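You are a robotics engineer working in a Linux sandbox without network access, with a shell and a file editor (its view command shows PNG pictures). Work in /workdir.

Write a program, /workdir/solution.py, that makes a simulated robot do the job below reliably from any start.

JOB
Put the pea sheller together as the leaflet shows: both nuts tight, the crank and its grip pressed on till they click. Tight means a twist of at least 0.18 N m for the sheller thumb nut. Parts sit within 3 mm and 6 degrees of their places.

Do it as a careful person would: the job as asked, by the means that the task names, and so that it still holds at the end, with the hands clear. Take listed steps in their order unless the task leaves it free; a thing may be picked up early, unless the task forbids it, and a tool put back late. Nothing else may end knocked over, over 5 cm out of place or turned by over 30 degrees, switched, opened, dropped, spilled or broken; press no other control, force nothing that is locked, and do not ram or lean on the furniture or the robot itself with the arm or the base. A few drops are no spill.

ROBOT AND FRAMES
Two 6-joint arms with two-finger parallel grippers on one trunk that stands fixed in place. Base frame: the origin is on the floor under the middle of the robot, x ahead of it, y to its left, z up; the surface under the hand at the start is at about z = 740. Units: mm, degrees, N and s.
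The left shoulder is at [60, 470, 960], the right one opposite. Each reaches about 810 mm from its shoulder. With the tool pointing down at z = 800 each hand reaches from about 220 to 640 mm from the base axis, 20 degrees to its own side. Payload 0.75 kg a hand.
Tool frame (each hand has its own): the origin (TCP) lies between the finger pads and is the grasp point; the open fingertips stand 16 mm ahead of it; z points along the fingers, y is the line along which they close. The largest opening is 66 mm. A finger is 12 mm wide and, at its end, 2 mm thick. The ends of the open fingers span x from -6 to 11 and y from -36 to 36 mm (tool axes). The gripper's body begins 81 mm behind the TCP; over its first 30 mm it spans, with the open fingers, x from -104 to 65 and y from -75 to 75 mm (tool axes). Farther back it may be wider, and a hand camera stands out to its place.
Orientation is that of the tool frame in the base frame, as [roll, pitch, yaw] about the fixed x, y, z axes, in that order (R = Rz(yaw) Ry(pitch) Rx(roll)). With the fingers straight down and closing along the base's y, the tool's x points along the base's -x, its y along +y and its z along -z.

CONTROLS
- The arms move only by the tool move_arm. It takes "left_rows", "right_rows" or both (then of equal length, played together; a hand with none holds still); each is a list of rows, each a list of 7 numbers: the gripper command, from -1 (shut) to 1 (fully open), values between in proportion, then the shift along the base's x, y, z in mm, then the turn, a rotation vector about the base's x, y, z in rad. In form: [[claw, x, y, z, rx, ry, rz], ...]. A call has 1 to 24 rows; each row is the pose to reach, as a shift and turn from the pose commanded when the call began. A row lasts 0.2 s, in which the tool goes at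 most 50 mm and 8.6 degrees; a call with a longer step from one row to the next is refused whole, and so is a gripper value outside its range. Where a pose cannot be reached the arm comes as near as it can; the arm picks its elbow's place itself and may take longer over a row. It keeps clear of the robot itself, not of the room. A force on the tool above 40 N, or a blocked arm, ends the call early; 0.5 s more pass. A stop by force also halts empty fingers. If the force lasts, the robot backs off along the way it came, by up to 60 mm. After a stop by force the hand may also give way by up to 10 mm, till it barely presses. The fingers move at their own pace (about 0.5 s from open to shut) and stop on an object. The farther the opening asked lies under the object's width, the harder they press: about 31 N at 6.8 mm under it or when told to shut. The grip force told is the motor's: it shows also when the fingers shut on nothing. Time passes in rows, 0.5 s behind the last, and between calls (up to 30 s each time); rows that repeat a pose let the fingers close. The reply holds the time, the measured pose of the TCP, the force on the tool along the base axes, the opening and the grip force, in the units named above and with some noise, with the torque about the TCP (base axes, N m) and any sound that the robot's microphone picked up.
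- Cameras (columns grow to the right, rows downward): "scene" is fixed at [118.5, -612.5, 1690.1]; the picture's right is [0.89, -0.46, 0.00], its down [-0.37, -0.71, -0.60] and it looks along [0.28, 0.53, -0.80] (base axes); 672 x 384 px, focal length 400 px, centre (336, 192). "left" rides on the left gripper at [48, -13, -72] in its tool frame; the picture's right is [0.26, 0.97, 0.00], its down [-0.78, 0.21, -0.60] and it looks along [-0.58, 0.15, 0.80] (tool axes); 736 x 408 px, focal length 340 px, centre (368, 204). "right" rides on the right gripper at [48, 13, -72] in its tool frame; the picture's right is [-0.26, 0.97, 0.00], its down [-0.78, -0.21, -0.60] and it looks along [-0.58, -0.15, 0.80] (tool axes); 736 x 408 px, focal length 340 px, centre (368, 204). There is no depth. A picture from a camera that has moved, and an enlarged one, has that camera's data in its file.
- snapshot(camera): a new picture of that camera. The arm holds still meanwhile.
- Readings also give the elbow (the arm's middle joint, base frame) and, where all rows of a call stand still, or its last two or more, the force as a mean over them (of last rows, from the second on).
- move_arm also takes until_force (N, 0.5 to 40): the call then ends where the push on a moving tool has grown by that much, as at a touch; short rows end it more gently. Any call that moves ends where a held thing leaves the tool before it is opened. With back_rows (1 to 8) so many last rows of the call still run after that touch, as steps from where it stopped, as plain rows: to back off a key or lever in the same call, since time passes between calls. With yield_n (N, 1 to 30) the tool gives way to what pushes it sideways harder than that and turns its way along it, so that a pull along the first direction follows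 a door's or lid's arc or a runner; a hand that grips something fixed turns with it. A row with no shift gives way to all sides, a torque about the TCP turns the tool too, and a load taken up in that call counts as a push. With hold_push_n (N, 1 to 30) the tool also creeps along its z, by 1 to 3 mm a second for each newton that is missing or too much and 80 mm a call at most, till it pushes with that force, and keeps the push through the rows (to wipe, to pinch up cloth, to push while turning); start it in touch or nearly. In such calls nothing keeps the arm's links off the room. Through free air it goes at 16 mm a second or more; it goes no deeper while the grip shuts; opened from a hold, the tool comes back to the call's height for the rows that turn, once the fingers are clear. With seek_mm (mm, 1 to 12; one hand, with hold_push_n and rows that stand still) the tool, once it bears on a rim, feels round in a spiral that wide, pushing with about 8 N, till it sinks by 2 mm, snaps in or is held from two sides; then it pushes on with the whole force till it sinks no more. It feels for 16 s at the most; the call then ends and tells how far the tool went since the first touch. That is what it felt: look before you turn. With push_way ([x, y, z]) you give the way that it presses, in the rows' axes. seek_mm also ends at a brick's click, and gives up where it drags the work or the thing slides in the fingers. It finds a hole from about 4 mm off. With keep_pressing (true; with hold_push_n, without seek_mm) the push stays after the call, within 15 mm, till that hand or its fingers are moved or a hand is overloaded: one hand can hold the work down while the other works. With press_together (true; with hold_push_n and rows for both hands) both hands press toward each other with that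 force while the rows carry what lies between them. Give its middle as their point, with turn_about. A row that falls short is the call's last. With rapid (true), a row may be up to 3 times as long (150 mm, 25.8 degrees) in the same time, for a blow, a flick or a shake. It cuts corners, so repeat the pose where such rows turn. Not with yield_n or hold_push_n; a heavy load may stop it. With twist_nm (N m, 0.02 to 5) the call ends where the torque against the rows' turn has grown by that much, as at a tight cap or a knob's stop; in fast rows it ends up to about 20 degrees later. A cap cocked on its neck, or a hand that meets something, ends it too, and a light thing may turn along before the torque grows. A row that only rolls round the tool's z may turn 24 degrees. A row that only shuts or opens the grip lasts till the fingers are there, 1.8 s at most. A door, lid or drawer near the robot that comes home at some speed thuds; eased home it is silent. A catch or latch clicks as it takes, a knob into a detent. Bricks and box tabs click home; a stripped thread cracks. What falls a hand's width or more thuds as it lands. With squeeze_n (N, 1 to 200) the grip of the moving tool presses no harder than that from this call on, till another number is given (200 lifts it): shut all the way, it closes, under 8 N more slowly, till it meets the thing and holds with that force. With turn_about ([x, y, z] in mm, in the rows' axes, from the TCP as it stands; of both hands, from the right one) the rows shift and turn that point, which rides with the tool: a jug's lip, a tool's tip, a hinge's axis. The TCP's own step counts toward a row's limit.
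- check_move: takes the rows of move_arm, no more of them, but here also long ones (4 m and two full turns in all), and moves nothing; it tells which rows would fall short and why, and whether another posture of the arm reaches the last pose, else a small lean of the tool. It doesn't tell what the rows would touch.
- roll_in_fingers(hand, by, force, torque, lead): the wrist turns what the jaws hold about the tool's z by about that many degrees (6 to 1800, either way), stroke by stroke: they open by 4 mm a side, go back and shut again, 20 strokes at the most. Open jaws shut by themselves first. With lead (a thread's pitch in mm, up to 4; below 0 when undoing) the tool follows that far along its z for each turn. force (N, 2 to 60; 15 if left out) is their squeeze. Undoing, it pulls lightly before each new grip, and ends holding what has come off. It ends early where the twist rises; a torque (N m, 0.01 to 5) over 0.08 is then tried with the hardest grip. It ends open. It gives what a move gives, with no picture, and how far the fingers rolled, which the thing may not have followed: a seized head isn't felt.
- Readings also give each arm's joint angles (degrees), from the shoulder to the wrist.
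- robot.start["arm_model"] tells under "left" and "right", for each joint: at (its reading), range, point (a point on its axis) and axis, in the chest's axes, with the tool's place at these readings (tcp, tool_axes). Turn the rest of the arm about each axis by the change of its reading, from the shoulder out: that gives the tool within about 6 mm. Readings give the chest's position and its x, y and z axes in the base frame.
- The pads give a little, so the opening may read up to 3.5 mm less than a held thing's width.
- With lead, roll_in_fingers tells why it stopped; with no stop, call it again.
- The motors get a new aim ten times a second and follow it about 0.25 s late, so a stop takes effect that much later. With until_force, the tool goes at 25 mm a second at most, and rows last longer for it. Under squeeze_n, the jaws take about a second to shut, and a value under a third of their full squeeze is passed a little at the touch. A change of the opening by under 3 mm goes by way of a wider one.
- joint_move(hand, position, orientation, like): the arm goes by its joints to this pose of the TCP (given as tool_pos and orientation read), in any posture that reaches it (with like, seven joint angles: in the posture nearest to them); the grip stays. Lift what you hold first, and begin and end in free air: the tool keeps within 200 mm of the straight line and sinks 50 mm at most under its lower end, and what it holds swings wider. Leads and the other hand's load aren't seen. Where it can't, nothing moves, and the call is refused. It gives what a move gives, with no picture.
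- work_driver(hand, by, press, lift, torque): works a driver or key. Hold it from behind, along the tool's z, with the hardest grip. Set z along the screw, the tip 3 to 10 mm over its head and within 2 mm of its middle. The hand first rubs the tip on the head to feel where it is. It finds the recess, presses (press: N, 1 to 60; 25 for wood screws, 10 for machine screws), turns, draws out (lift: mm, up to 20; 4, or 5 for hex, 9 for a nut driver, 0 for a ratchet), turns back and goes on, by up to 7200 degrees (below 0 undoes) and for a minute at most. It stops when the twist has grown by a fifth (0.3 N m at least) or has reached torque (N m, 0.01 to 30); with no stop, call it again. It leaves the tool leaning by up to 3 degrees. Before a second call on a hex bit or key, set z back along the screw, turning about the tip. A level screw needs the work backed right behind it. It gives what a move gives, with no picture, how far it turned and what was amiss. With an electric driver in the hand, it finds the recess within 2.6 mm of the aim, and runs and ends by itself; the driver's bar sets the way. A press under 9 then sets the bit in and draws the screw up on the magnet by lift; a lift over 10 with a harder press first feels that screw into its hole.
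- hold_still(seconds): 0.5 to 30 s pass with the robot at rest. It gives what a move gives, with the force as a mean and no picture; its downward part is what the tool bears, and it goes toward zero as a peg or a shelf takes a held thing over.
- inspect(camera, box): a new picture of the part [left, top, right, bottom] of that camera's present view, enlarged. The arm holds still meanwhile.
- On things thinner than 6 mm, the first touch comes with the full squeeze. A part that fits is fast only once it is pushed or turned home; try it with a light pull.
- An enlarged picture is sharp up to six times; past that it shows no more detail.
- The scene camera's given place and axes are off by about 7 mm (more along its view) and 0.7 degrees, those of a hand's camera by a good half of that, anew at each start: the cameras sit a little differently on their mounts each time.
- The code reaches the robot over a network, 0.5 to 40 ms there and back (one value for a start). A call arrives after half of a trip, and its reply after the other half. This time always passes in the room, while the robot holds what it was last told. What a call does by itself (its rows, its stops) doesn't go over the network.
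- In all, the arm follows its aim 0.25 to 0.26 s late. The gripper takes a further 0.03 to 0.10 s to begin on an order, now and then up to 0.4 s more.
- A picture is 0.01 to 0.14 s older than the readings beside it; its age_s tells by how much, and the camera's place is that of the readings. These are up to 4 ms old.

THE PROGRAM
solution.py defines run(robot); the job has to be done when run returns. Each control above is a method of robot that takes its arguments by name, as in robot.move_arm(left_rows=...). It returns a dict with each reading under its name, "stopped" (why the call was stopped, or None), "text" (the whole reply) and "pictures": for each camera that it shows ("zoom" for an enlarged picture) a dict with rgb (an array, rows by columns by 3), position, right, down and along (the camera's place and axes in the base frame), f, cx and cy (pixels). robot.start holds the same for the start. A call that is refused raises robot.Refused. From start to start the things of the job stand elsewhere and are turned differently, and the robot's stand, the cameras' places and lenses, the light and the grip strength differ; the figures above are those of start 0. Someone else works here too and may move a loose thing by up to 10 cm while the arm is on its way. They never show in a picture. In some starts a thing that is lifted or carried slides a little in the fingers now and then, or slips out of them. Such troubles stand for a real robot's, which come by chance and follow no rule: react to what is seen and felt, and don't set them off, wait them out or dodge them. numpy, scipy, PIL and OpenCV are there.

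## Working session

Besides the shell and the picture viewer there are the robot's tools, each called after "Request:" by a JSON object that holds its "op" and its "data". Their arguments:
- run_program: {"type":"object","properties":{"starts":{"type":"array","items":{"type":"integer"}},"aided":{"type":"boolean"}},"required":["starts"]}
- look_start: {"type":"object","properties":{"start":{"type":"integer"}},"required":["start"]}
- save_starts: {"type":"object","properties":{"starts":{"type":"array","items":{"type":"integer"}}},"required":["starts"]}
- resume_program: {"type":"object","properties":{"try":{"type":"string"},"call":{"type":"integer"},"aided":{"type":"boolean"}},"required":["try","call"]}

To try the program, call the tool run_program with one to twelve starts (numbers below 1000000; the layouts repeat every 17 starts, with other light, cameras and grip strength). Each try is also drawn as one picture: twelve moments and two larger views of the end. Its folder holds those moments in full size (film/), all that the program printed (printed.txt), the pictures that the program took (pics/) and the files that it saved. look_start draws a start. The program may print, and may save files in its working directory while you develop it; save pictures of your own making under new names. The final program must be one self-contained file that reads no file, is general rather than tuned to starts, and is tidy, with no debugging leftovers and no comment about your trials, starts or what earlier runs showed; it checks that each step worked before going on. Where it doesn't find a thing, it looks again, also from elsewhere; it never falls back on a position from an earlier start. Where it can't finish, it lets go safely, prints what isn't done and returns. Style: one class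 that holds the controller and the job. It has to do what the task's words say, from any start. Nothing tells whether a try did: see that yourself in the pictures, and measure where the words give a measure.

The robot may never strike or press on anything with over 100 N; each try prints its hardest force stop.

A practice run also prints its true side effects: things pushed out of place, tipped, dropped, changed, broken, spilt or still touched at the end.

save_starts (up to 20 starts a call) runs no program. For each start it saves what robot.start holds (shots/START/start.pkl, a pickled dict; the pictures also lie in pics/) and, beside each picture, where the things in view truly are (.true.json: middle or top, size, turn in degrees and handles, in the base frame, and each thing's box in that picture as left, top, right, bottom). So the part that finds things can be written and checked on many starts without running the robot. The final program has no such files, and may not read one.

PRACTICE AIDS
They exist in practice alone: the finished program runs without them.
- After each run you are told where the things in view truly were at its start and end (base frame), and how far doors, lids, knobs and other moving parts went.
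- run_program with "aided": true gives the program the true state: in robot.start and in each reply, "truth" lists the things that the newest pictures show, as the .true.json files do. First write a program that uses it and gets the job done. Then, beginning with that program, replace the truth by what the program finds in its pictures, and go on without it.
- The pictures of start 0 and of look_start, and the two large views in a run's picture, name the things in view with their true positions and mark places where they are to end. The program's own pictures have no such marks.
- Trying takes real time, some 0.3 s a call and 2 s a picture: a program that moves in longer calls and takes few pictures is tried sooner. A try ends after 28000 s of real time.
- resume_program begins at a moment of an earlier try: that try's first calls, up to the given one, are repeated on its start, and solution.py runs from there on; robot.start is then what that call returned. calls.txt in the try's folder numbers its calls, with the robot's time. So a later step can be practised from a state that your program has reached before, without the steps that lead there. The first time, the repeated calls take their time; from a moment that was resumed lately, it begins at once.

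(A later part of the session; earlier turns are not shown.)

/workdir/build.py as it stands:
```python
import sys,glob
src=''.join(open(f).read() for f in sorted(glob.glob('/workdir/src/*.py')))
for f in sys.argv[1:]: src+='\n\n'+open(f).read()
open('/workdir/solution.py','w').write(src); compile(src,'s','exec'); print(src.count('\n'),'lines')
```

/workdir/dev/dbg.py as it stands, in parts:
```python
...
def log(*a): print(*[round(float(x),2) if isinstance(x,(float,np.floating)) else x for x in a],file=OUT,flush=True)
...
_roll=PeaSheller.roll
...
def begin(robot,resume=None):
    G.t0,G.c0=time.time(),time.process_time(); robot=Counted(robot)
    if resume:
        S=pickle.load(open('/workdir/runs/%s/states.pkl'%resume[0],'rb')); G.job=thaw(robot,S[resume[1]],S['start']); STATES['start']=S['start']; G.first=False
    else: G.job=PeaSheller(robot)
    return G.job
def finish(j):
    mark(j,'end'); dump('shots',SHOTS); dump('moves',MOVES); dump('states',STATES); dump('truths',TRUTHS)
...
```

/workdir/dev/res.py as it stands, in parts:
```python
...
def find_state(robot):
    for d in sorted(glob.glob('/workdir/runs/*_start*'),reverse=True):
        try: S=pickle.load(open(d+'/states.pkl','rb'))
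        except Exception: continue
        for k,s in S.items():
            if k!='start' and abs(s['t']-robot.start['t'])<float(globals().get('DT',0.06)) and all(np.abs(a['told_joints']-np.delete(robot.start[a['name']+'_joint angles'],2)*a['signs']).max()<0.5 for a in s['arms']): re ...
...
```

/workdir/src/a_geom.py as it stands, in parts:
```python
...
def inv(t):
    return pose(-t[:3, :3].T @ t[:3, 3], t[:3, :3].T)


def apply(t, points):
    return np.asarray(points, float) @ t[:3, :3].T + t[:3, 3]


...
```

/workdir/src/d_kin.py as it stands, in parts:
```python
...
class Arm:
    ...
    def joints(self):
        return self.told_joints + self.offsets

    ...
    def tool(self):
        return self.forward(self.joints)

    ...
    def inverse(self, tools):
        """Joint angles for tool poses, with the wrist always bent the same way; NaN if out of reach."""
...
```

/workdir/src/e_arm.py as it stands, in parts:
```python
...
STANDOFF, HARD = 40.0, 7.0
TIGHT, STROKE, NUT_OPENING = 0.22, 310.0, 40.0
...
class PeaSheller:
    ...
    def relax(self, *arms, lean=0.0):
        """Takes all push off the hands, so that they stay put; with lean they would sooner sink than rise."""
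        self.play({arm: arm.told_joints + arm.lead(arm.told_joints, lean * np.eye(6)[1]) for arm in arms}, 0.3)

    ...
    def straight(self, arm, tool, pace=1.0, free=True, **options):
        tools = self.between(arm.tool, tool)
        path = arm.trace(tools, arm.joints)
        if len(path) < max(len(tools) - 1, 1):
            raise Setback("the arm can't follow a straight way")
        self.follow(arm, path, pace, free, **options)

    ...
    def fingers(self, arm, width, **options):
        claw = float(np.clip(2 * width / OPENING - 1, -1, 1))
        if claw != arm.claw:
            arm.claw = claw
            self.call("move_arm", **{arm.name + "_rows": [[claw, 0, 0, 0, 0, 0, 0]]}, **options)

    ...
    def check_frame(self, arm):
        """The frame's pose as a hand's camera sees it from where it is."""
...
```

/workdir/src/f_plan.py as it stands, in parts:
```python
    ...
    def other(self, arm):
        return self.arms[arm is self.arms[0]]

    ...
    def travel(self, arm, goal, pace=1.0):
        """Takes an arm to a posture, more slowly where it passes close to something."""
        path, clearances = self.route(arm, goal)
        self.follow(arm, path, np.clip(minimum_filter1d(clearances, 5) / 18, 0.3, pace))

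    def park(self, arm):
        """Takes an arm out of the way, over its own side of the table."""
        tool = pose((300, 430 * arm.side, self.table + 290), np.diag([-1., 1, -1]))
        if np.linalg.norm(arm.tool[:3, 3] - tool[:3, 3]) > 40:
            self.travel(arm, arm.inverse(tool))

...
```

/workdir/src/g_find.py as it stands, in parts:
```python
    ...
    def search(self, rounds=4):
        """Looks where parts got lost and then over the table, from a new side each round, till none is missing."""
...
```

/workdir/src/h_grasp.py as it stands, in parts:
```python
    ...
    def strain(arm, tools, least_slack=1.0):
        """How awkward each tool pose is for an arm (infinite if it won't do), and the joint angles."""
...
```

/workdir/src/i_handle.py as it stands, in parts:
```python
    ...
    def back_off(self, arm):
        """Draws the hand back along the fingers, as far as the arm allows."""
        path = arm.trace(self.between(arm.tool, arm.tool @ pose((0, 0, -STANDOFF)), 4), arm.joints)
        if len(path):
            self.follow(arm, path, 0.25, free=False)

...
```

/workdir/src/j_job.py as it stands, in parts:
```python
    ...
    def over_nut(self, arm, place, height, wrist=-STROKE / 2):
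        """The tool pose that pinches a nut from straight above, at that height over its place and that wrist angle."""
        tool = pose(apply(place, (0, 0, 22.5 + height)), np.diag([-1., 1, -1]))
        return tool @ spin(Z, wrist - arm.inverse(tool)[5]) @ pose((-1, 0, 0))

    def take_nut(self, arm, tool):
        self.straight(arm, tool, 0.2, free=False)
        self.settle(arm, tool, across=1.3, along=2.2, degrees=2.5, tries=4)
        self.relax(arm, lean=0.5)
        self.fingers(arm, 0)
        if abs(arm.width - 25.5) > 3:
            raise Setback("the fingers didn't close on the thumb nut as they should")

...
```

```bash
cd /workdir && for d in runs/03[01]_start*; do echo "== $d $(grep -m1 'roll 310' $d/o.txt | awk '{print $NF}')"; grep "roll " $d/o.txt | grep -v "back " | awk '{ if ($5=="True" || $4=="60") print prev "\n" $0; prev=$0 }' | uniq | sed -e 's/tilt [0-9.]* //' -e 's/^\[[0-9]* [0-9]*s\] roll//' | cut -c1-150 | head -9; done 2>/dev/null | head -230; cat dev/res.py
```

```text
== runs/030_start42 32.5
 310 False J6 154.41 at [-62.5  19.4 168.9] F [0.  0.9 0.2] M [-0.11, 0.0, 0.03] w 25.8 33.3
 310 True J6 -103.76 at [-59.4  16.7 173.4] F [ 3.9 -5.8  4. ] M [0.19, 0.28, -0.2] w 24.9 33.1
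 60 True J6 -140.6 at [-63.   19.4 170.7] F [ 2.5 -3.   3. ] M [0.14, 0.17, -0.12] w 25.2 33.0
== runs/030_start43 25.5
 310 False J6 153.78 at [-62.7  20.6 173.9] F [ 1.1 -0.9 -0.8] M [0.0, -0.03, 0.07] w 25.9 26.1
 310 True J6 -86.34 at [-56.2  11.2 171.2] F [ 2.2 -2.   4.8] M [0.2, 0.16, -0.4] w 21.4 25.9
 60 True J6 -127.59 at [-56.4  18.5 171.9] F [ 2.2 -2.1  2.1] M [0.08, 0.22, -0.24] w 24.3 25.7
 310 False J6 154.48 at [ 61.8  19.6 169.7] F [ 1.1  1.1 10.2] M [-0.19, 0.16, 0.01] w 25.9 26.2
 310 True J6 -55.19 at [ 65.3  20.8 171.1] F [-0.4 -1.7  4.6] M [-0.13, -0.01, -0.2] w 25.2 26.8
 60 False J6 -96.43 at [ 60.9  18.2 172.1] F [4.2 6.6 7.5] M [-0.06, 0.1, 0.12] w 25.2 25.7
 310 True J6 -150.36 at [ 62.7  17.1 168.9] F [3.4 4.  2.5] M [-0.1, 0.1, -0.21] w 25.9 26.0
 60 True J6 -149.26 at [ 62.3  19.  170.9] F [1.7 3.7 2.1] M [-0.03, 0.04, -0.17] w 25.1 25.9
== runs/030_start44 32.9
 310 False J6 154.17 at [-62.   20.6 169.2] F [-4.5  6.4 -0.4] M [-0.11, 0.1, 0.01] w 25.5 32.9
 310 True J6 -95.12 at [-61.2  18.6 169.9] F [ 1.6 -1.   2.5] M [0.01, 0.08, -0.3] w 25.3 33.0
 60 True J6 -150.49 at [-59.8  20.3 171.5] F [ 3.3 -2.4  2.7] M [0.04, 0.21, -0.05] w 25.5 32.8
 310 False J6 154.14 at [ 62.2  20.1 169.6] F [ 0.5  1.1 -0.2] M [-0.08, 0.18, 0.1] w 25.9 33.2
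 310 True J6 -132.46 at [ 57.5  21.8 169.6] F [ 5.3 -7.4 -5.5] M [0.04, 0.1, -0.21] w 24.5 32.6
 60 True J6 -151.29 at [ 61.2  19.9 171.8] F [ 1.  -0.2 -2.1] M [-0.07, -0.1, -0.18] w 25.3 33.1
== runs/030_start45 32.5
 310 False J6 153.94 at [-62.2  19.1 169.6] F [-2.7  3.   2. ] M [-0.13, -0.05, 0.14] w 25.7 33.3
 310 True J6 -132.39 at [-64.3  19.7 170.2] F [-3.2  2.4  1.9] M [-0.05, -0.28, -0.13] w 25.0 33.8
 60 True J6 -137.72 at [-61.9  19.7 171.7] F [0.6 0.3 0.8] M [0.07, -0.02, -0.19] w 25.4 32.6
 310 False J6 154.19 at [ 62.1  18.  166.6] F [ 1.4 -2.   4.7] M [-0.04, -0.03, 0.06] w 25.5 33.2
 310 True J6 -116.96 at [ 57.6  22.  168.5] F [-1.1  2.7 -1.3] M [-0.15, -0.07, -0.32] w 25.3 33.1
 60 True J6 -144.83 at [ 61.1  19.6 168.9] F [-2.8  4.6 -2.9] M [-0.07, -0.05, -0.17] w 25.1 33.1
== runs/030_start47 22.3
 310 False J6 154.55 at [-62.7  21.1 169.8] F [ 2.  -1.9  0.4] M [0.09, 0.06, 0.08] w 25.5 22.0
 310 True J6 -116.33 at [-61.2  18.9 168.7] F [-1.2  0.2 -2.1] M [-0.04, 0.03, -0.17] w 25.5 22.2
 60 True J6 -115.35 at [-57.   16.9 170.9] F [0.6 0.9 0.3] M [0.01, 0.03, -0.31] w 24.4 21.3
 310 False J6 154.36 at [ 62.5  20.3 167.3] F [2.8 3.8 5.7] M [-0.08, 0.14, 0.05] w 25.9 22.5
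 310 True J6 -94.94 at [ 65.4  24.  168.2] F [2.7 2.  1.6] M [-0.13, 0.0, -0.23] w 25.2 21.6
 60 True J6 -125.71 at [ 62.5  17.9 170.2] F [2.9 4.  2.2] M [-0.16, 0.02, -0.09] w 25.4 21.7
== runs/030_start48 32.3
 310 False J6 154.43 at [-61.3  21.4 168.4] F [-2.9  2.6  3.4] M [-0.05, -0.1, 0.06] w 25.7 33.0
 310 True J6 -100.75 at [-64.6  23.3 170.4] F [ 1.4 -5.9  2.4] M [0.08, 0.08, -0.2] w 25.1 33.2
 60 True J6 -134.39 at [-62.   20.3 170.2] F [ 2.7 -3.1  3.2] M [0.08, 0.14, -0.08] w 25.2 33.4
 310 False J6 154.16 at [ 62.1  20.6 169.6] F [-1.6  1.5  2. ] M [-0.02, 0.12, 0.05] w 25.6 33.0
 310 True J6 -120.57 at [ 61.7  20.2 169. ] F [-2.5  1.6 -1.5] M [-0.12, -0.13, -0.31] w 25.3 32.5
 60 True J6 -142.6 at [ 60.9  20.  171.7] F [ 1.2 -1.8  0.8] M [-0.01, 0.01, -0.08] w 25.4 32.6
== runs/030_start49 27.0
 310 False J6 154.87 at [-62.6  18.8 171. ] F [-5.3  0.7 -0.3] M [-0.13, -0.02, 0.03] w 26.0 26.8
 310 True J6 -112.04 at [-63.1  20.5 171.2] F [-0.9  0.6  0.9] M [-0.01, -0.04, -0.07] w 25.9 26.8
 60 True J6 -141.19 at [-61.2  20.5 171.1] F [ 1.6 -1.6 -0.4] M [0.02, -0.02, -0.09] w 25.5 27.0
 310 False J6 154.03 at [ 62.1  18.3 169.8] F [ 0.3 -0.7  6.5] M [0.11, 0.01, 0.04] w 25.5 26.7
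 310 True J6 -68.4 at [ 62.3  22.8 170.8] F [1.1 0.5 2.3] M [0.13, 0.04, -0.35] w 25.8 26.6
 60 False J6 -96.32 at [ 60.4  22.9 172.8] F [1.3 0.1 0.8] M [0.07, 0.07, 0.26] w 25.4 26.6
== runs/030_start50 28.6
 310 False J6 153.99 at [-62.2  19.3 169.7] F [ 1.4 -0.7  8.6] M [0.04, 0.15, 0.08] w 25.8 29.0
 310 True J6 -118.02 at [-56.7  17.5 170.7] F [ 2.5 -8.6  1.4] M [0.1, 0.1, -0.35] w 24.7 28.5
 60 True J6 -136.05 at [-58.2  19.4 170.9] F [ 2.1 -3.   0.3] M [0.05, 0.16, -0.25] w 25.1 29.0
 310 False J6 154.29 at [ 61.7  20.6 172. ] F [2.1 3.4 9.2] M [-0.1, 0.07, 0.05] w 25.1 29.0
 310 True J6 -114.71 at [ 62.2  20.6 168.3] F [ 0.9 -0.8  1.6] M [0.09, -0.06, -0.28] w 25.3 28.8
 60 True J6 -138.69 at [ 62.2  20.3 169.9] F [1.3 0.7 2. ] M [-0.08, 0.05, -0.12] w 25.2 29.0
== runs/030_start51 32.9
 310 False J6 154.21 at [-63.   19.6 171.7] F [-2.3 -4.7  8.8] M [0.08, 0.11, 0.09] w 25.6 32.8
 310 True J6 -123.18 at [-62.2  21.6 168.8] F [-0.5  0.   0. ] M [0.0, 0.0, -0.35] w 25.4 32.6
 60 True J6 -146.55 at [-62.1  18.9 171.8] F [0.9 2.5 1. ] M [-0.01, 0.11, -0.17] w 25.5 33.3
 310 False J6 154.41 at [ 61.8  18.2 171.3] F [ 0.7 -0.1  1.1] M [0.26, -0.02, 0.06] w 25.3 33.6
 310 True J6 -122.76 at [ 60.6  21.  171. ] F [-1.1  0.3 -0.1] M [0.04, -0.02, -0.25] w 25.4 32.2
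 60 True J6 -146.02 at [ 61.3  19.8 171.8] F [ 1.8 -2.9  3.4] M [0.09, 0.06, -0.16] w 25.4 33.0
== runs/030_start52 32.6
 310 False J6 153.71 at [-62.1  20.4 168.4] F [ 1.5 -2.8 -0.1] M [-0.21, 0.03, 0.1] w 26.1 32.8
 310 True J6 -135.03 at [-61.8  20.2 169.9] F [ 1.7 -0.7  3.2] M [0.2, 0.13, -0.13] w 25.8 33.1
 60 True J6 -140.91 at [-63.3  20.  171.2] F [0.5 0.3 0. ] M [-0.06, -0.03, -0.13] w 25.4 32.6
 310 False J6 154.11 at [ 61.9  18.8 170.5] F [-0.7  0.5  7.1] M [0.15, 0.08, 0.09] w 25.6 33.2
 310 True J6 -128.53 at [ 60.7  20.3 170.5] F [-0.1 -0.1  0.1] M [-0.06, 0.0, -0.43] w 25.7 33.1
 60 True J6 -152.71 at [ 61.3  19.5 171.2] F [ 2.1 -1.6  3. ] M [0.07, 0.13, -0.08] w 25.7 33.1
== runs/030_start53 31.6
 310 False J6 154.01 at [-62.9  19.1 170. ] F [ 3.5 -2.6  8.4] M [0.16, 0.12, 0.0] w 25.8 31.4
 310 True J6 -111.16 at [-63.2  20.2 169.1] F [ 2.8 -3.7  4.9] M [0.17, 0.25, -0.15] w 25.6 31.3
 60 True J6 -119.83 at [-62.8  20.2 170.5] F [ 1.1 -2.9  2.3] M [0.09, 0.08, -0.19] w 25.0 31.4
 310 False J6 154.07 at [ 62.9  19.5 169.8] F [-2.2 -3.1  0.6] M [0.01, -0.25, 0.1] w 25.8 31.6
 310 True J6 -130.42 at [ 62.7  19.1 169.7] F [ 1.6 -0.9  0.6] M [0.25, 0.04, -0.1] w 25.5 30.9
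 60 True J6 -137.74 at [ 62.8  19.1 168.6] F [2.2 2.7 1. ] M [-0.07, 0.1, -0.19] w 25.4 31.1
== runs/030_start63 33.1
 310 False J6 154.01 at [-62.7  19.7 170.9] F [-1.3  1.6  3.1] M [0.17, -0.06, 0.09] w 25.5 32.9
 310 True J6 -127.25 at [-62.9  19.9 171. ] F [-0.8  1.2  1.4] M [-0.14, -0.08, -0.12] w 25.1 32.8
 60 True J6 -139.06 at [-62.   19.8 171.3] F [0.  0.2 0.4] M [0.03, 0.04, -0.18] w 25.1 33.3
 310 False J6 154.55 at [ 61.8  19.5 169.1] F [-0.7  0.8  3.9] M [0.11, -0.04, 0.07] w 25.7 32.9
 310 True J6 -130.45 at [ 61.2  19.9 169.8] F [-2.3  1.2 -0.1] M [-0.23, -0.19, -0.1] w 25.1 32.8
 60 True J6 -138.03 at [ 60.7  20.  170.9] F [ 1.6 -2.5  1.6] M [0.05, 0.12, -0.11] w 25.7 33.2
== runs/031_start54 33.7
 310 False J6 153.89 at [-62.2  19.5 169.9] F [-1.3  0.5 -0.3] M [-0.09, 0.06, 0.11] w 25.7 33.2
 310 True J6 -113.53 at [-60.4  19.  170.7] F [ 1.5 -0.2  0.7] M [0.03, 0.08, -0.24] w 25.3 33.2
 60 True J6 -139.59 at [-62.1  19.6 170.8] F [ 1.3 -1.8  1.1] M [0.06, 0.23, -0.08] w 25.4 33.2
 310 False J6 154.08 at [ 62.4  19.5 173.1] F [-4.4  6.1  0.1] M [-0.04, 0.01, 0.05] w 25.4 32.8
 310 True J6 -123.74 at [ 63.7  19.4 172.3] F [ 2.6 -2.9  2.7] M [0.1, 0.02, -0.38] w 25.2 32.7
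 60 True J6 -146.11 at [ 62.7  19.7 168.9] F [ 0.  -0.6 -0.3] M [-0.04, 0.02, -0.11] w 25.2 33.2
== runs/031_start55 20.7
 310 False J6 153.82 at [-62.6  19.3 170.5] F [0.  1.2 1.6] M [0.0, 0.21, 0.13] w 26.0 20.8
 310 True J6 -129.01 at [-56.   18.7 170.8] F [ 4.7 -9.8 -1.8] M [0.01, 0.15, -0.24] w 23.8 21.1
 60 True J6 -101.26 at [-58.2  15.7 170.8] F [ 0.5 -2.1 -6.1] M [0.11, 0.26, -0.1] w 24.3 20.5
 310 False J6 154.37 at [ 61.8  20.  172.6] F [ 0.6 -0.4  3.6] M [0.09, 0.08, 0.05] w 26.0 21.3
 310 True J6 -39.35 at [ 67.2   4.4 173.3] F [ 0.6 -2.9  7.1] M [0.08, 0.0, -0.03] w 0.0 16.7
 60 True J6 -114.97 at [ 49.5  31.2 168.6] F [ 1.6 -0.7  0.3] M [0.04, 0.05, -0.03] w 0.3 16.4
 310 True J6 -139.56 at [ 64.7  18.2 170.1] F [ 5. -8.  2.] M [0.1, 0.22, -0.17] w 24.6 21.2
 60 False J6 -95.48 at [ 67.5   6.2 172.8] F [-13.3   8.   -1.7] M [-0.09, 0.01, -0.01] w 7.1 20.9
 310 True J6 -135.38 at [ 60.2  20.7 169.4] F [-2.2  1.1  1.9] M [-0.08, -0.28, -0.04] w 25.4 20.6
== runs/031_start56 33.0
 310 False J6 154.0 at [-62.6  20.1 171.3] F [ 1.4 -1.   1.4] M [-0.02, 0.16, 0.07] w 25.1 33.2
 310 True J6 -119.22 at [-61.9  19.2 170.7] F [ 0.6 -0.6 -0.2] M [-0.09, -0.03, -0.22] w 24.9 32.8
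 60 True J6 -143.06 at [-61.9  19.7 171.2] F [-0.5 -0.2  0.4] M [0.0, 0.04, -0.07] w 25.3 33.0
 310 False J6 154.09 at [ 61.8  19.5 170.1] F [-2.1  3.9 -0.3] M [-0.31, -0.01, 0.01] w 25.8 33.1
 310 True J6 -61.86 at [ 62.   20.  170.1] F [ 2.3 -2.4  4.8] M [0.18, 0.04, -0.11] w 25.0 32.9
 60 True J6 -133.15 at [ 60.1  20.  173.7] F [ 1.2 -2.5  2.4] M [0.1, 0.07, -0.11] w 25.2 33.2
== runs/031_start57 32.9
 310 False J6 154.2 at [-62.2  20.  169.8] F [-3.   2.2  0. ] M [-0.16, -0.01, 0.08] w 25.9 33.4
 310 True J6 -124.92 at [-56.5  18.  169.4] F [ 5.9 -9.9  0.9] M [0.11, 0.13, -0.35] w 24.9 32.6
 60 True J6 -141.28 at [-60.   19.6 171.1] F [ 2.1 -3.   2.8] M [0.09, 0.21, -0.06] w 25.2 33.3
 310 False J6 154.12 at [ 63.1  20.5 171. ] F [ 0.2 -1.1  0.4] M [-0.07, 0.29, 0.04] w 25.2 33.0
 310 True J6 -97.55 at [ 66.   22.8 170.7] F [ 1.2  1.  -1.4] M [0.07, -0.16, -0.17] w 25.2 33.0
 60 True J6 -111.4 at [ 66.   24.4 169.8] F [-1.9 -1.3  1.3] M [0.03, -0.08, -0.36] w 24.9 33.5
== runs/031_start58 32.6
 310 False J6 154.34 at [-61.8  22.  169.7] F [-3.  -2.4  0.7] M [0.05, -0.28, 0.03] w 25.4 32.8
 310 True J6 -114.2 at [-63.4  18.4 169.5] F [ 4.5  4.2 -5. ] M [-0.48, 0.16, -0.14] w 25.0 32.9
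 60 True J6 -140.15 at [-61.8  20.5 171.7] F [0.9 1.5 0.2] M [-0.19, 0.11, -0.12] w 25.2 32.8
 310 False J6 154.25 at [ 62.4  20.6 168.6] F [-3.   3.2  0.5] M [-0.09, -0.2, 0.04] w 25.9 33.0
 310 True J6 -132.54 at [ 62.8  19.7 168.9] F [ 1.7 -2.8  3.8] M [0.1, 0.09, -0.41] w 25.1 33.3
 60 True J6 -152.54 at [ 62.4  20.4 172.8] F [ 2.1 -3.5  2.9] M [0.05, 0.11, -0.15] w 25.8 32.4
== runs/031_start59 22.7
 310 False J6 154.38 at [-62.7  19.6 169.2] F [-3.8  1.8 -0.2] M [-0.2, -0.01, 0.06] w 25.7 23.2
 310 True J6 -54.34 at [-62.1  17.5 168.4] F [-1.9  1.6  0.3] M [0.02, 0.07, -0.16] w 25.4 22.9
 60 True J6 -143.52 at [-61.8  20.  172.4] F [-1.5  1.8 -2.9] M [-0.1, -0.03, -0.12] w 25.8 23.4
 310 False J6 154.28 at [ 62.7  20.  169.1] F [ 1.6 -0.9  7.5] M [-0.16, 0.19, 0.09] w 26.1 23.5
 310 True J6 -126.4 at [ 64.4  27.  169.4] F [10.4  8.  -4.5] M [-0.2, 0.05, -0.31] w 23.8 22.6
 60 True J6 -133.1 at [ 64.8  24.8 171.9] F [ 0.9  0.6 -0.7] M [0.27, 0.01, -0.32] w 24.6 23.1
== runs/031_start60 32.7
 310 False J6 154.12 at [-62.7  20.9 170.1] F [ 2.3 -2.   7.7] M [-0.01, 0.12, -0.01] w 25.1 33.0
 310 True J6 -99.68 at [-65.7  21.1 167.1] F [-0.9  0.1  0.1] M [-0.12, -0.06, -0.38] w 25.4 33.0
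 60 True J6 -150.8 at [-61.   20.3 170.4] F [-1.9  1.9 -1.7] M [-0.14, 0.01, -0.18] w 25.4 32.2
 310 False J6 154.27 at [ 63.7  19.3 168.7] F [-2.1 -2.3  0. ] M [0.12, -0.27, 0.07] w 25.7 33.0
 310 True J6 -105.2 at [ 61.4  17.5 167.3] F [-1.2  0.2  1.4] M [0.06, -0.01, -0.32] w 25.3 32.7
 60 True J6 -130.48 at [ 62.6  20.1 170.9] F [1.7 2.9 0.1] M [-0.15, 0.03, -0.14] w 25.3 32.9
== runs/031_start61 33.0
 310 False J6 153.76 at [-62.1  19.7 169.5] F [ 1.  -3.3  3. ] M [0.08, 0.23, 0.06] w 25.6 33.4
 310 True J6 -127.75 at [-63.6  20.8 172.8] F [ 2.5 -2.9  3.3] M [0.0, 0.06, -0.36] w 25.4 33.2
 60 True J6 -151.08 at [-62.9  19.9 171.5] F [ 2.4 -3.3  1.1] M [0.05, 0.09, -0.16] w 25.5 32.8
 311 False J6 154.03 at [ 62.2  19.6 170.1] F [ 0.4 -1.1  0.7] M [-0.12, -0.02, 0.1] w 25.2 33.8
 310 True J6 -125.79 at [ 64.2  19.6 171.3] F [ 1.3 -2.   3.9] M [0.08, 0.07, -0.34] w 25.3 33.3
 60 True J6 -148.97 at [ 61.6  19.8 170.7] F [-1.4  2.  -2.8] M [-0.08, -0.17, -0.2] w 25.4 33.0
== runs/031_start64 29.0
 310 False J6 154.0 at [-62.9  18.7 171.1] F [-3.1  2.9  0.9] M [-0.21, -0.02, 0.06] w 25.0 29.0
 310 True J6 -114.33 at [-61.3  18.4 170.5] F [ 1.6 -1.2  0.8] M [0.07, 0.1, -0.18] w 25.2 29.2
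 60 True J6 -125.5 at [-58.7  18.7 170.7] F [ 1.4 -1.9  0.9] M [0.1, 0.2, -0.29] w 24.8 29.4
 310 False J6 154.33 at [ 61.7  19.  167.7] F [-0.7  0.   1.7] M [-0.02, 0.15, 0.01] w 25.6 29.1
 310 True J6 -86.01 at [ 60.3  23.3 169.3] F [-0.6  1.  -0.1] M [-0.08, -0.01, -0.19] w 25.7 28.4
 60 True J6 -142.13 at [ 60.2  19.8 172.4] F [ 0.2 -0.4  0.3] M [-0.01, 0.05, -0.05] w 25.6 28.7
== runs/031_start65 
== runs/031_start66 33.1
 310 False J6 154.33 at [-61.8  19.7 170.6] F [-1.8  1.1  3.3] M [-0.14, 0.04, 0.11] w 25.2 33.0
 310 True J6 -121.79 at [-60.9  19.7 170.9] F [ 1.  -0.6 -0.1] M [-0.06, -0.06, -0.3] w 25.4 32.8
 60 True J6 -145.28 at [-61.4  20.2 171.3] F [ 1.  -1.   0.5] M [0.02, 0.0, -0.1] w 25.5 32.8
 310 False J6 154.42 at [ 62.4  19.4 170.7] F [-1.2  1.6  5.7] M [0.11, 0.06, -0.01] w 25.6 32.8
 310 True J6 -52.62 at [ 62.7  18.1 168.5] F [0.6 0.9 2.8] M [0.09, 0.12, -0.19] w 25.3 33.0
 60 True J6 -141.06 at [ 60.8  20.  173.2] F [ 2.7 -3.1  2. ] M [0.1, 0.18, -0.08] w 25.2 33.2
== runs/031_start68 23.1
 310 False J6 154.2 at [-62.1  20.2 169.9] F [-1.8 -3.9  0.3] M [-0.04, -0.07, 0.05] w 26.0 23.1
 310 True J6 -94.73 at [-60.7  22.2 169.6] F [-0.7 -1.2  0.1] M [0.06, -0.05, -0.06] w 25.8 23.2
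 60 True J6 -96.59 at [-65.2  13.9 171.4] F [ 0. -1.  0.] M [-0.09, -0.04, -0.19] w 24.3 22.9
 310 False J6 154.0 at [ 62.4  20.7 169.9] F [-0.4  1.9  1.1] M [-0.1, 0.06, 0.05] w 25.9 22.4
 310 True J6 -120.79 at [ 57.3  22.8 169.9] F [ 2.4 -8.8 -5.8] M [0.11, 0.16, -0.27] w 24.6 23.1
 60 True J6 -120.22 at [ 56.5  23.  171.5] F [ 0.6 -0.8  2.5] M [0.14, 0.17, -0.05] w 24.6 23.1
import glob
def find_state(robot):
    for d in sorted(glob.glob('/workdir/runs/*_start*'),reverse=True):
        try: S=pickle.load(open(d+'/states.pkl','rb'))
        except Exception: continue
        for k,s in S.items():
            if k!='start' and abs(s['t']-robot.start['t'])<float(globals().get('DT',0.06)) and all(np.abs(a['told_joints']-np.delete(robot.start[a['name']+'_joint angles'],2)*a['signs']).max()<0.5 for a in s['arms']): return d.split('/')[-1],k
def run(robot):
    R=find_state(robot); log(R,robot.start['t']); j=begin(robot,R)
    try:
        for seat in [s for s in itertools.chain(*j.steps) if not s.done][:COUNT]: j.install(seat)
    except Exception: log(traceback.format_exc())
    finish(j)
COUNT=2; DT=30
```

```bash
cd /workdir && cat > dev/nut.py <<'EOF'
def nutyaw(j,arm,seat):
    r=j.robot.snapshot(camera=arm.name); T=r['truth']; T=T.get('things',T) if isinstance(T,dict) else T
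    c=[t for t in T if 'nut' in t['name']]
    p=(j.frame@seat.place)[:3,3]
    t=min(c,key=lambda t:np.linalg.norm(np.array(t['centre'])-p)) if c else None
    return t and {k:v for k,v in t.items() if k not in('name','size','box')}
def probe(j,seat,plan):
    place=j.frame@seat.place
    arm=min(j.arms,key=lambda arm:j.strain(arm,j.over_nut(arm,place,STANDOFF,0)[None])[0][0])
    j.park(j.other(arm)); j.fingers(arm,NUT_OPENING); j.travel(arm,arm.inverse(j.over_nut(arm,place,40,0)))
    place=j.check_frame(arm)@seat.place
    j.straight(arm,j.over_nut(arm,place,15,0),0.3); j.take_nut(arm,j.over_nut(arm,place,0,0))
    log('start',nutyaw(j,arm,seat))
    for d in plan:
        _roll(j,arm,d,2)
        log(d,'aim',arm.aim[5],'J6',arm.joints[5],'M',round(j.reply[arm.name+'_moment'][2],3),'at',apply(inv(j.frame),arm.tool[:3,3]),'w',arm.width,nutyaw(j,arm,seat))
        if arm.width<22: break
    j.relax(arm); j.fingers(arm,NUT_OPENING); j.back_off(arm)
def run(robot):
    R=find_state(robot); log(R,robot.start['t']); j=begin(robot,R)
    try: probe(j,j.steps[8][0],[-3]*8+[-6]*8+[6]*8+[3]*20)
    except Exception: log(traceback.format_exc())
    finish(j)
EOF
python3 build.py dev/dbg.py dev/res.py dev/nut.py; ls runs | tail -3; ls runs/031_start55; grep -n "^715\|^ *715" runs/031_start55/calls.txt
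```

```text
2547 lines
031_start65
031_start66
031_start68
calls.txt
film
film.png
moves.pkl
o.txt
pics
printed.txt
shots.pkl
solution.py
states.pkl
truths.pkl
715:715 918.1 s inspect
```

Request:
{"op": "resume_program", "data": {"try": "031_start55", "call": 715, "aided": true}}

```text
start 55: the program ran to its end; ended at 964 s after 76 calls; force stops 0; side effects: none; picture: runs/032_start55/film.png
truly, at the start (base frame, mm): sheller frame middle [496.0, 60.0, 822.0], turned -97.0 degrees; bronze bearing fork middle [363.0, 479.0, 764.0], turned 116.0 degrees; roller spring middle [270.0, 139.0, 749.0], turned 92.0 degrees; tin pod guide middle [454.0, -180.0, 763.0], turned 136.0 degrees; bronze bearing fork middle [269.0, 209.0, 768.0], turned 77.0 degrees; black pressure block middle [337.0, 393.0, 761.0], turned 31.0 degrees; roller spring middle [306.0, 443.0, 758.0], turned -125.0 degrees; tin pod guide middle [565.0, -230.0, 763.0], turned -90.0 degrees; white pea catcher middle [319.0, 67.0, 755.0], turned -155.0 degrees; yellow hull catcher middle [318.0, -360.0, 764.0], turned 101.0 degrees; green drive roller middle [565.0, 328.0, 766.0], turned 175.0 degrees; cream top roller middle [500.0, 340.0, 766.0], turned -175.0 degrees; blue bridge plate middle [491.0, -463.0, 758.0], turned -59.0 degrees; sheller thumb nut middle [363.0, 230.0, 757.0], turned -144.0 degrees; sheller thumb nut middle [316.0, -89.0, 748.0], turned 167.0 degrees; sheller crank middle [434.0, -302.0, 763.0], turned -41.0 degrees
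truly, at the end (base frame, mm): sheller frame middle [357.0, 93.0, 822.0], turned -93.0 degrees; bronze bearing fork middle [353.0, 30.0, 824.0], turned 87.0 degrees; black pressure block middle [354.0, 30.0, 861.0], turned 87.0 degrees; tin pod guide middle [315.0, 96.0, 824.0], turned 87.0 degrees; bronze bearing fork middle [360.0, 155.0, 824.0], turned 87.0 degrees; black pressure block middle [361.0, 155.0, 861.0], turned 87.0 degrees; tin pod guide middle [399.0, 91.0, 824.0], turned -93.0 degrees; white pea catcher middle [293.0, 96.0, 767.0], turned 87.0 degrees; yellow hull catcher middle [422.0, 89.0, 767.0], turned -94.0 degrees; green drive roller middle [356.0, 81.0, 813.0], turned -3.0 degrees; cream top roller middle [357.0, 93.0, 843.0], turned -3.0 degrees; blue bridge plate middle [359.0, 92.0, 893.0], turned -93.0 degrees; sheller thumb nut middle [381.0, 154.0, 897.0], turned 46.0 degrees; sheller thumb nut middle [316.0, -89.0, 748.0], turned 167.0 degrees; sheller crank middle [434.0, -302.0, 763.0], turned -41.0 degrees; black crank grip middle [668.0, -254.0, 760.0], turned -4.0 degrees
```

```bash
cd /workdir && cut -c1-260 runs/032_start55/o.txt | grep -v "   sight"
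```

```text
('031_start55', 715) 918.1
start {'centre': [377.0, 153.0, 897.0], 'yaw': 57.0, 'tilt': 0, 'foot_top_z': [889.0, 906.0]}
-3 aim -0.17 J6 -1.65 M -0.15 at [-62.6  19.7 171.4] w 25.9 {'centre': [377.0, 153.0, 897.0], 'yaw': 57.0, 'tilt': 0, 'foot_top_z': [889.0, 906.0]}
-3 aim -3.17 J6 -5.3 M -0.04 at [-62.8  19.2 171.4] w 25.3 {'centre': [377.0, 153.0, 897.0], 'yaw': 57.0, 'tilt': 0, 'foot_top_z': [889.0, 906.0]}
-3 aim -6.17 J6 -7.65 M -0.06 at [-62.7  19.3 171.4] w 25.4 {'centre': [377.0, 153.0, 897.0], 'yaw': 57.0, 'tilt': 0, 'foot_top_z': [889.0, 906.0]}
-3 aim -9.17 J6 -10.85 M -0.16 at [-62.3  19.9 171.4] w 25.3 {'centre': [377.0, 153.0, 897.0], 'yaw': 57.0, 'tilt': 0, 'foot_top_z': [889.0, 906.0]}
-3 aim -12.17 J6 -13.4 M -0.22 at [-62.3  19.9 171.4] w 25.3 {'centre': [377.0, 153.0, 897.0], 'yaw': 57.0, 'tilt': 0, 'foot_top_z': [889.0, 906.0]}
-3 aim -15.17 J6 -15.94 M -0.28 at [-62.4  19.8 171.4] w 25.4 {'centre': [377.0, 153.0, 897.0], 'yaw': 58.0, 'tilt': 0, 'foot_top_z': [889.0, 906.0]}
-3 aim -18.17 J6 -19.42 M -0.26 at [-62.6  19.3 171.4] w 25.5 {'centre': [377.0, 153.0, 897.0], 'yaw': 58.0, 'tilt': 0, 'foot_top_z': [889.0, 906.0]}
-3 aim -21.17 J6 -22.06 M -0.26 at [-62.6  19.2 171.4] w 25.8 {'centre': [377.0, 153.0, 897.0], 'yaw': 58.0, 'tilt': 0, 'foot_top_z': [889.0, 906.0]}
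-6 aim -27.17 J6 -28.0 M -0.28 at [-62.3  18.3 171.2] w 25.8 {'centre': [377.0, 153.0, 897.0], 'yaw': 59.0, 'tilt': 0, 'foot_top_z': [889.0, 906.0]}
-6 aim -33.17 J6 -34.75 M -0.21 at [-62.1  16.8 171.6] w 25.2 {'centre': [377.0, 153.0, 897.0], 'yaw': 59.0, 'tilt': 0, 'foot_top_z': [889.0, 906.0]}
-6 aim -39.17 J6 -41.31 M -0.11 at [-61.7  16.4 171.4] w 25.2 {'centre': [377.0, 153.0, 897.0], 'yaw': 59.0, 'tilt': 0, 'foot_top_z': [889.0, 906.0]}
-6 aim -45.17 J6 -46.73 M -0.21 at [-61.7  17.2 171.4] w 25.2 {'centre': [377.0, 153.0, 897.0], 'yaw': 59.0, 'tilt': 0, 'foot_top_z': [889.0, 906.0]}
-6 aim -51.17 J6 -52.67 M -0.26 at [-61.5  17.1 171.4] w 25.3 {'centre': [377.0, 153.0, 897.0], 'yaw': 60.0, 'tilt': 0, 'foot_top_z': [889.0, 906.0]}
-6 aim -57.17 J6 -58.5 M -0.24 at [-61.   16.4 171.4] w 25.2 {'centre': [377.0, 153.0, 897.0], 'yaw': 60.0, 'tilt': 0, 'foot_top_z': [889.0, 906.0]}
-6 aim -63.17 J6 -64.68 M -0.23 at [-60.6  16.3 171.5] w 24.9 {'centre': [377.0, 153.0, 897.0], 'yaw': 66.0, 'tilt': 0, 'foot_top_z': [889.0, 906.0]}
-6 aim -69.17 J6 -70.89 M -0.17 at [-59.7  16.2 171.3] w 24.9 {'centre': [377.0, 153.0, 897.0], 'yaw': 72.0, 'tilt': 0, 'foot_top_z': [889.0, 906.0]}
6 aim -63.17 J6 -66.72 M 0.21 at [-59.9  15.4 171.5] w 24.4 {'centre': [377.0, 153.0, 897.0], 'yaw': 72.0, 'tilt': 0, 'foot_top_z': [889.0, 906.0]}
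6 aim -57.17 J6 -61.2 M 0.25 at [-60.2  14.9 171.5] w 24.4 {'centre': [377.0, 153.0, 897.0], 'yaw': 69.0, 'tilt': 0, 'foot_top_z': [889.0, 906.0]}
6 aim -51.17 J6 -55.36 M 0.31 at [-60.4  14.2 171.4] w 24.8 {'centre': [377.0, 153.0, 897.0], 'yaw': 66.0, 'tilt': 0, 'foot_top_z': [889.0, 906.0]}
6 aim -45.17 J6 -49.81 M 0.35 at [-61.1  13.4 171.5] w 24.3 {'centre': [377.0, 153.0, 897.0], 'yaw': 63.0, 'tilt': 0, 'foot_top_z': [889.0, 906.0]}
6 aim -39.17 J6 -43.98 M 0.49 at [-61.7  13.4 171.4] w 24.3 {'centre': [377.0, 153.0, 897.0], 'yaw': 58.0, 'tilt': 0, 'foot_top_z': [889.0, 906.0]}
6 aim -33.17 J6 -37.8 M 0.52 at [-62.3  13.8 171.4] w 24.3 {'centre': [377.0, 153.0, 897.0], 'yaw': 55.0, 'tilt': 0, 'foot_top_z': [889.0, 906.0]}
6 aim -27.17 J6 -32.09 M 0.46 at [-62.8  14.1 171.3] w 24.4 {'centre': [377.0, 153.0, 897.0], 'yaw': 51.0, 'tilt': 0, 'foot_top_z': [889.0, 906.0]}
6 aim -21.17 J6 -24.72 M 0.19 at [-64.2  14.1 171.3] w 23.5 {'centre': [378.0, 153.0, 897.0], 'yaw': 51.0, 'tilt': 0, 'foot_top_z': [889.0, 906.0]}
3 aim -18.17 J6 -22.42 M 0.27 at [-64.3  14.4 171.2] w 23.5 {'centre': [378.0, 153.0, 897.0], 'yaw': 51.0, 'tilt': 0, 'foot_top_z': [889.0, 906.0]}
3 aim -15.17 J6 -19.41 M 0.36 at [-65.   14.7 171.1] w 23.3 {'centre': [378.0, 153.0, 897.0], 'yaw': 51.0, 'tilt': 0, 'foot_top_z': [889.0, 906.0]}
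3 aim -12.17 J6 -16.49 M 0.42 at [-65.4  14.5 171.1] w 23.2 {'centre': [378.0, 153.0, 897.0], 'yaw': 50.0, 'tilt': 0, 'foot_top_z': [889.0, 906.0]}
3 aim -9.17 J6 -13.79 M 0.45 at [-66.   14.5 171.2] w 22.8 {'centre': [379.0, 153.0, 897.0], 'yaw': 50.0, 'tilt': 0, 'foot_top_z': [889.0, 906.0]}
3 aim -6.17 J6 -11.04 M 0.56 at [-66.5  14.9 171.2] w 22.7 {'centre': [379.0, 153.0, 897.0], 'yaw': 49.0, 'tilt': 0, 'foot_top_z': [889.0, 906.0]}
3 aim -3.17 J6 -8.72 M 0.68 at [-67.1  15.4 171.1] w 22.7 {'centre': [380.0, 153.0, 897.0], 'yaw': 48.0, 'tilt': 0, 'foot_top_z': [889.0, 906.0]}
3 aim -0.17 J6 -4.39 M 0.32 at [-68.2  16.2 171.2] w 22.0 {'centre': [380.0, 153.0, 897.0], 'yaw': 46.0, 'tilt': 0, 'foot_top_z': [889.0, 906.0]}
3 aim 2.83 J6 -1.59 M 0.37 at [-68.7  16.5 171.1] w 20.9 {'centre': [381.0, 154.0, 897.0], 'yaw': 46.0, 'tilt': 0, 'foot_top_z': [889.0, 906.0]}
===== [791 964s] end cpu 1 wall 113
```

```bash
cd /workdir && sed -n 212,258p runs/031_start55/o.txt | cut -c1-150; cat > /tmp/t10.py <<'EOF'
import glob,re,numpy as np
sc=[]
for d in glob.glob('/workdir/runs/03[01]_start*'):
    late=False
    for l in open(d+'/o.txt'):
        if l.startswith('=====') and 'thumb nut' in l: late=True
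        m=re.search(r'sight ([0-9.]+) (\d+) (None)?',l)
        if m and late and not m.group(3): sc.append((float(m.group(1)),int(m.group(2)),d[-7:]))
a=np.array([s[0] for s in sc]); print(len(a),np.percentile(a,[0,1,2,5,10,50,90])); print(sorted(sc)[:25])
EOF
python3 /tmp/t10.py
```

```text
[803 1046s] roll 310 False J6 154.37 at [ 61.8  20.  172.6] tilt 0.2 F [ 0.6 -0.4  3.6] M [0.09, 0.08, 0.05] w 26.0 21.3
[807 1052s] roll back -154.54 [ 63.   17.9 189. ]
[811 1058s] !! move_arm ['stopped in row 6 (left hand): the held thing left the tool; the commanded pose is now the measured one']
[811 1058s] roll 310 True J6 -39.35 at [ 67.2   4.4 173.3] tilt 1.6 F [ 0.6 -2.9  7.1] M [0.08, 0.0, -0.03] w 0.0 16.7
[815 1063s] roll back -155.19 [ 62.3  23.8 195.9]
[823 1072s] !! move_arm ['stopped in row 9 (left hand): the held thing left the tool; the commanded pose is now the measured one']
[823 1072s] roll 60 True J6 -114.97 at [ 49.5  31.2 168.6] tilt 1.8 F [ 1.6 -0.7  0.3] M [0.04, 0.05, -0.03] w 0.3 16.4
[828 1077s]   sight 0.18 1115 None v 224
[828 1077s]   sight 0.23 1328 None v 224
[828 1077s] SETBACK the frame isn't where it was v 224 ['install', 'verify', 'misfit', 'check_frame']
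===== [828 1077s] setback cpu 186 wall 1729
[831 1081s]   sight 0.33 1385 [ 0.  -0.   0.8 12.5 -1.7  0. ] v 225
[834 1083s] misfit thumb nut 0.69 263 [ 1.9 -1.5  0.1 -3.1  1.8 -0.3]  v 227
[837 1088s]   sight 0.22 955 None v 228
[837 1088s]   sight 0.29 956 None v 228
[837 1088s] SETBACK the frame isn't where it was v 228 ['install', 'tighten', 'check_frame']
===== [837 1088s] setback cpu 187 wall 1740
[840 1094s]   sight 0.35 1097 [-0.   0.   0.9 -0.4  0.  -0. ] v 229
[843 1096s] misfit thumb nut 0.71 263 [ 1.9 -1.4  0.1 -2.2  1.1 -0.3]  v 231
[846 1101s]   sight 0.26 969 None v 232
[846 1101s]   sight 0.27 1099 None v 232
[846 1101s] SETBACK the frame isn't where it was v 232 ['install', 'tighten', 'check_frame']
===== [846 1101s] setback cpu 188 wall 1752
[849 1106s]   sight 0.33 1156 [ 0.  -0.   0.5  0.1 -0.4  0. ] v 233
[852 1108s] misfit thumb nut 0.7 263 [ 1.9 -1.3  0.  -2.2  0.9 -0.5]  v 235
[855 1113s]   sight 0.26 965 None v 236
[855 1113s]   sight 0.27 1006 None v 236
[855 1113s] SETBACK the frame isn't where it was v 236 ['install', 'tighten', 'check_frame']
===== [855 1113s] setback cpu 189 wall 1763
[858 1119s]   sight 0.46 1151 [-0.   0.   2.9  1.5 -1.7 -0.1] v 237
[861 1120s] misfit thumb nut 0.69 260 [ 2.2 -1.5 -0.  -2.6 -0.4 -0.7]  v 239
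[864 1126s]   sight 0.38 1023 [-0.   0.   0.  -0.7 -0.1  0.1] v 240
[870 1132s] roll 310 True J6 -139.56 at [ 64.7  18.2 170.1] tilt 0.4 F [ 5. -8.  2.] M [0.1, 0.22, -0.17] w 24.6 21.2
[874 1136s] roll back -154.61 [ 60.8  22.4 200.7]
[881 1146s] roll 60 False J6 -95.48 at [ 67.5   6.2 172.8] tilt 0.8 F [-13.3   8.   -1.7] M [-0.09, 0.01, -0.01] w 7.1 20.9
[882 1148s] !! move_arm ['stopped in row 2 (left hand): the held thing left the tool; the commanded pose is now the measured one']
[885 1152s] SETBACK the arm was stopped: stopped in row 2 (left hand): the held thing left the tool; the commanded pose is now the measured one v 240 
===== [885 1152s] setback cpu 190 wall 1813
[888 1155s]   sight 0.63 1220 [-0.   0.   2.1 -1.8 -3.1 -0.1] v 241
[891 1157s] misfit thumb nut 0.7 259 [ 2.3 -1.2 -0.   0.1  0.3 -0.3]  v 243
[894 1162s]   sight 0.53 1037 [ 0.  -0.   0.1  0.1  0.2 -0.1] v 244
[899 1168s] roll 310 True J6 -135.38 at [ 60.2  20.7 169.4] tilt 0.3 F [-2.2  1.1  1.9] M [-0.08, -0.28, -0.04] w 25.4 20.6
[903 1171s] roll back -154.56 [ 64.   21.5 202.3]
[910 1182s] roll 60 False J6 -95.99 at [ 63.5  17.1 170.7] tilt 1.3 F [-2.7  1.9 -1.3] M [-0.08, -0.02, 0.25] w 25.4 20.7
[915 1186s]   sight 0.59 493 [ 0.  -0.  -0.1  0.7  0.3 -0.1] v 245
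[916 1186s] misfit thumb nut 0.71 257 [ 1.5  2.4 -0.  -0.3 -0.1  0.2]  v 246
===== [916 1186s] crank cpu 191 wall 1860
315 [0.31   0.3528 0.38   0.42   0.46   0.56   0.66  ]
[(0.31, 232, 'start61'), (0.33, 1156, 'start55'), (0.33, 1385, 'start55'), (0.35, 1097, 'start55'), (0.37, 159, 'start68'), (0.38, 395, 'start58'), (0.38, 405, 'start58'), (0.38, 1023, 'start55'), (0.39, 412, 'start61'), (0.4, 213, 'start58'), (0.4, 236, 'start61'), (0.4, 263, 'start44'), (0.4, 584, 'start66'), (0.42, 425, 'start51'), (0.42, 429, 'start51'), (0.42, 563, 'start49'), (0.42, 626, 'start68'), (0.43, 230, 'start59'), (0.43, 385, 'start66'), (0.43, 458, 'start44'), (0.43, 722, 'start49'), (0.44, 284, 'start42'), (0.44, 313, 'start68'), (0.44, 403, 'start57'), (0.44, 778, 'start49')]
```

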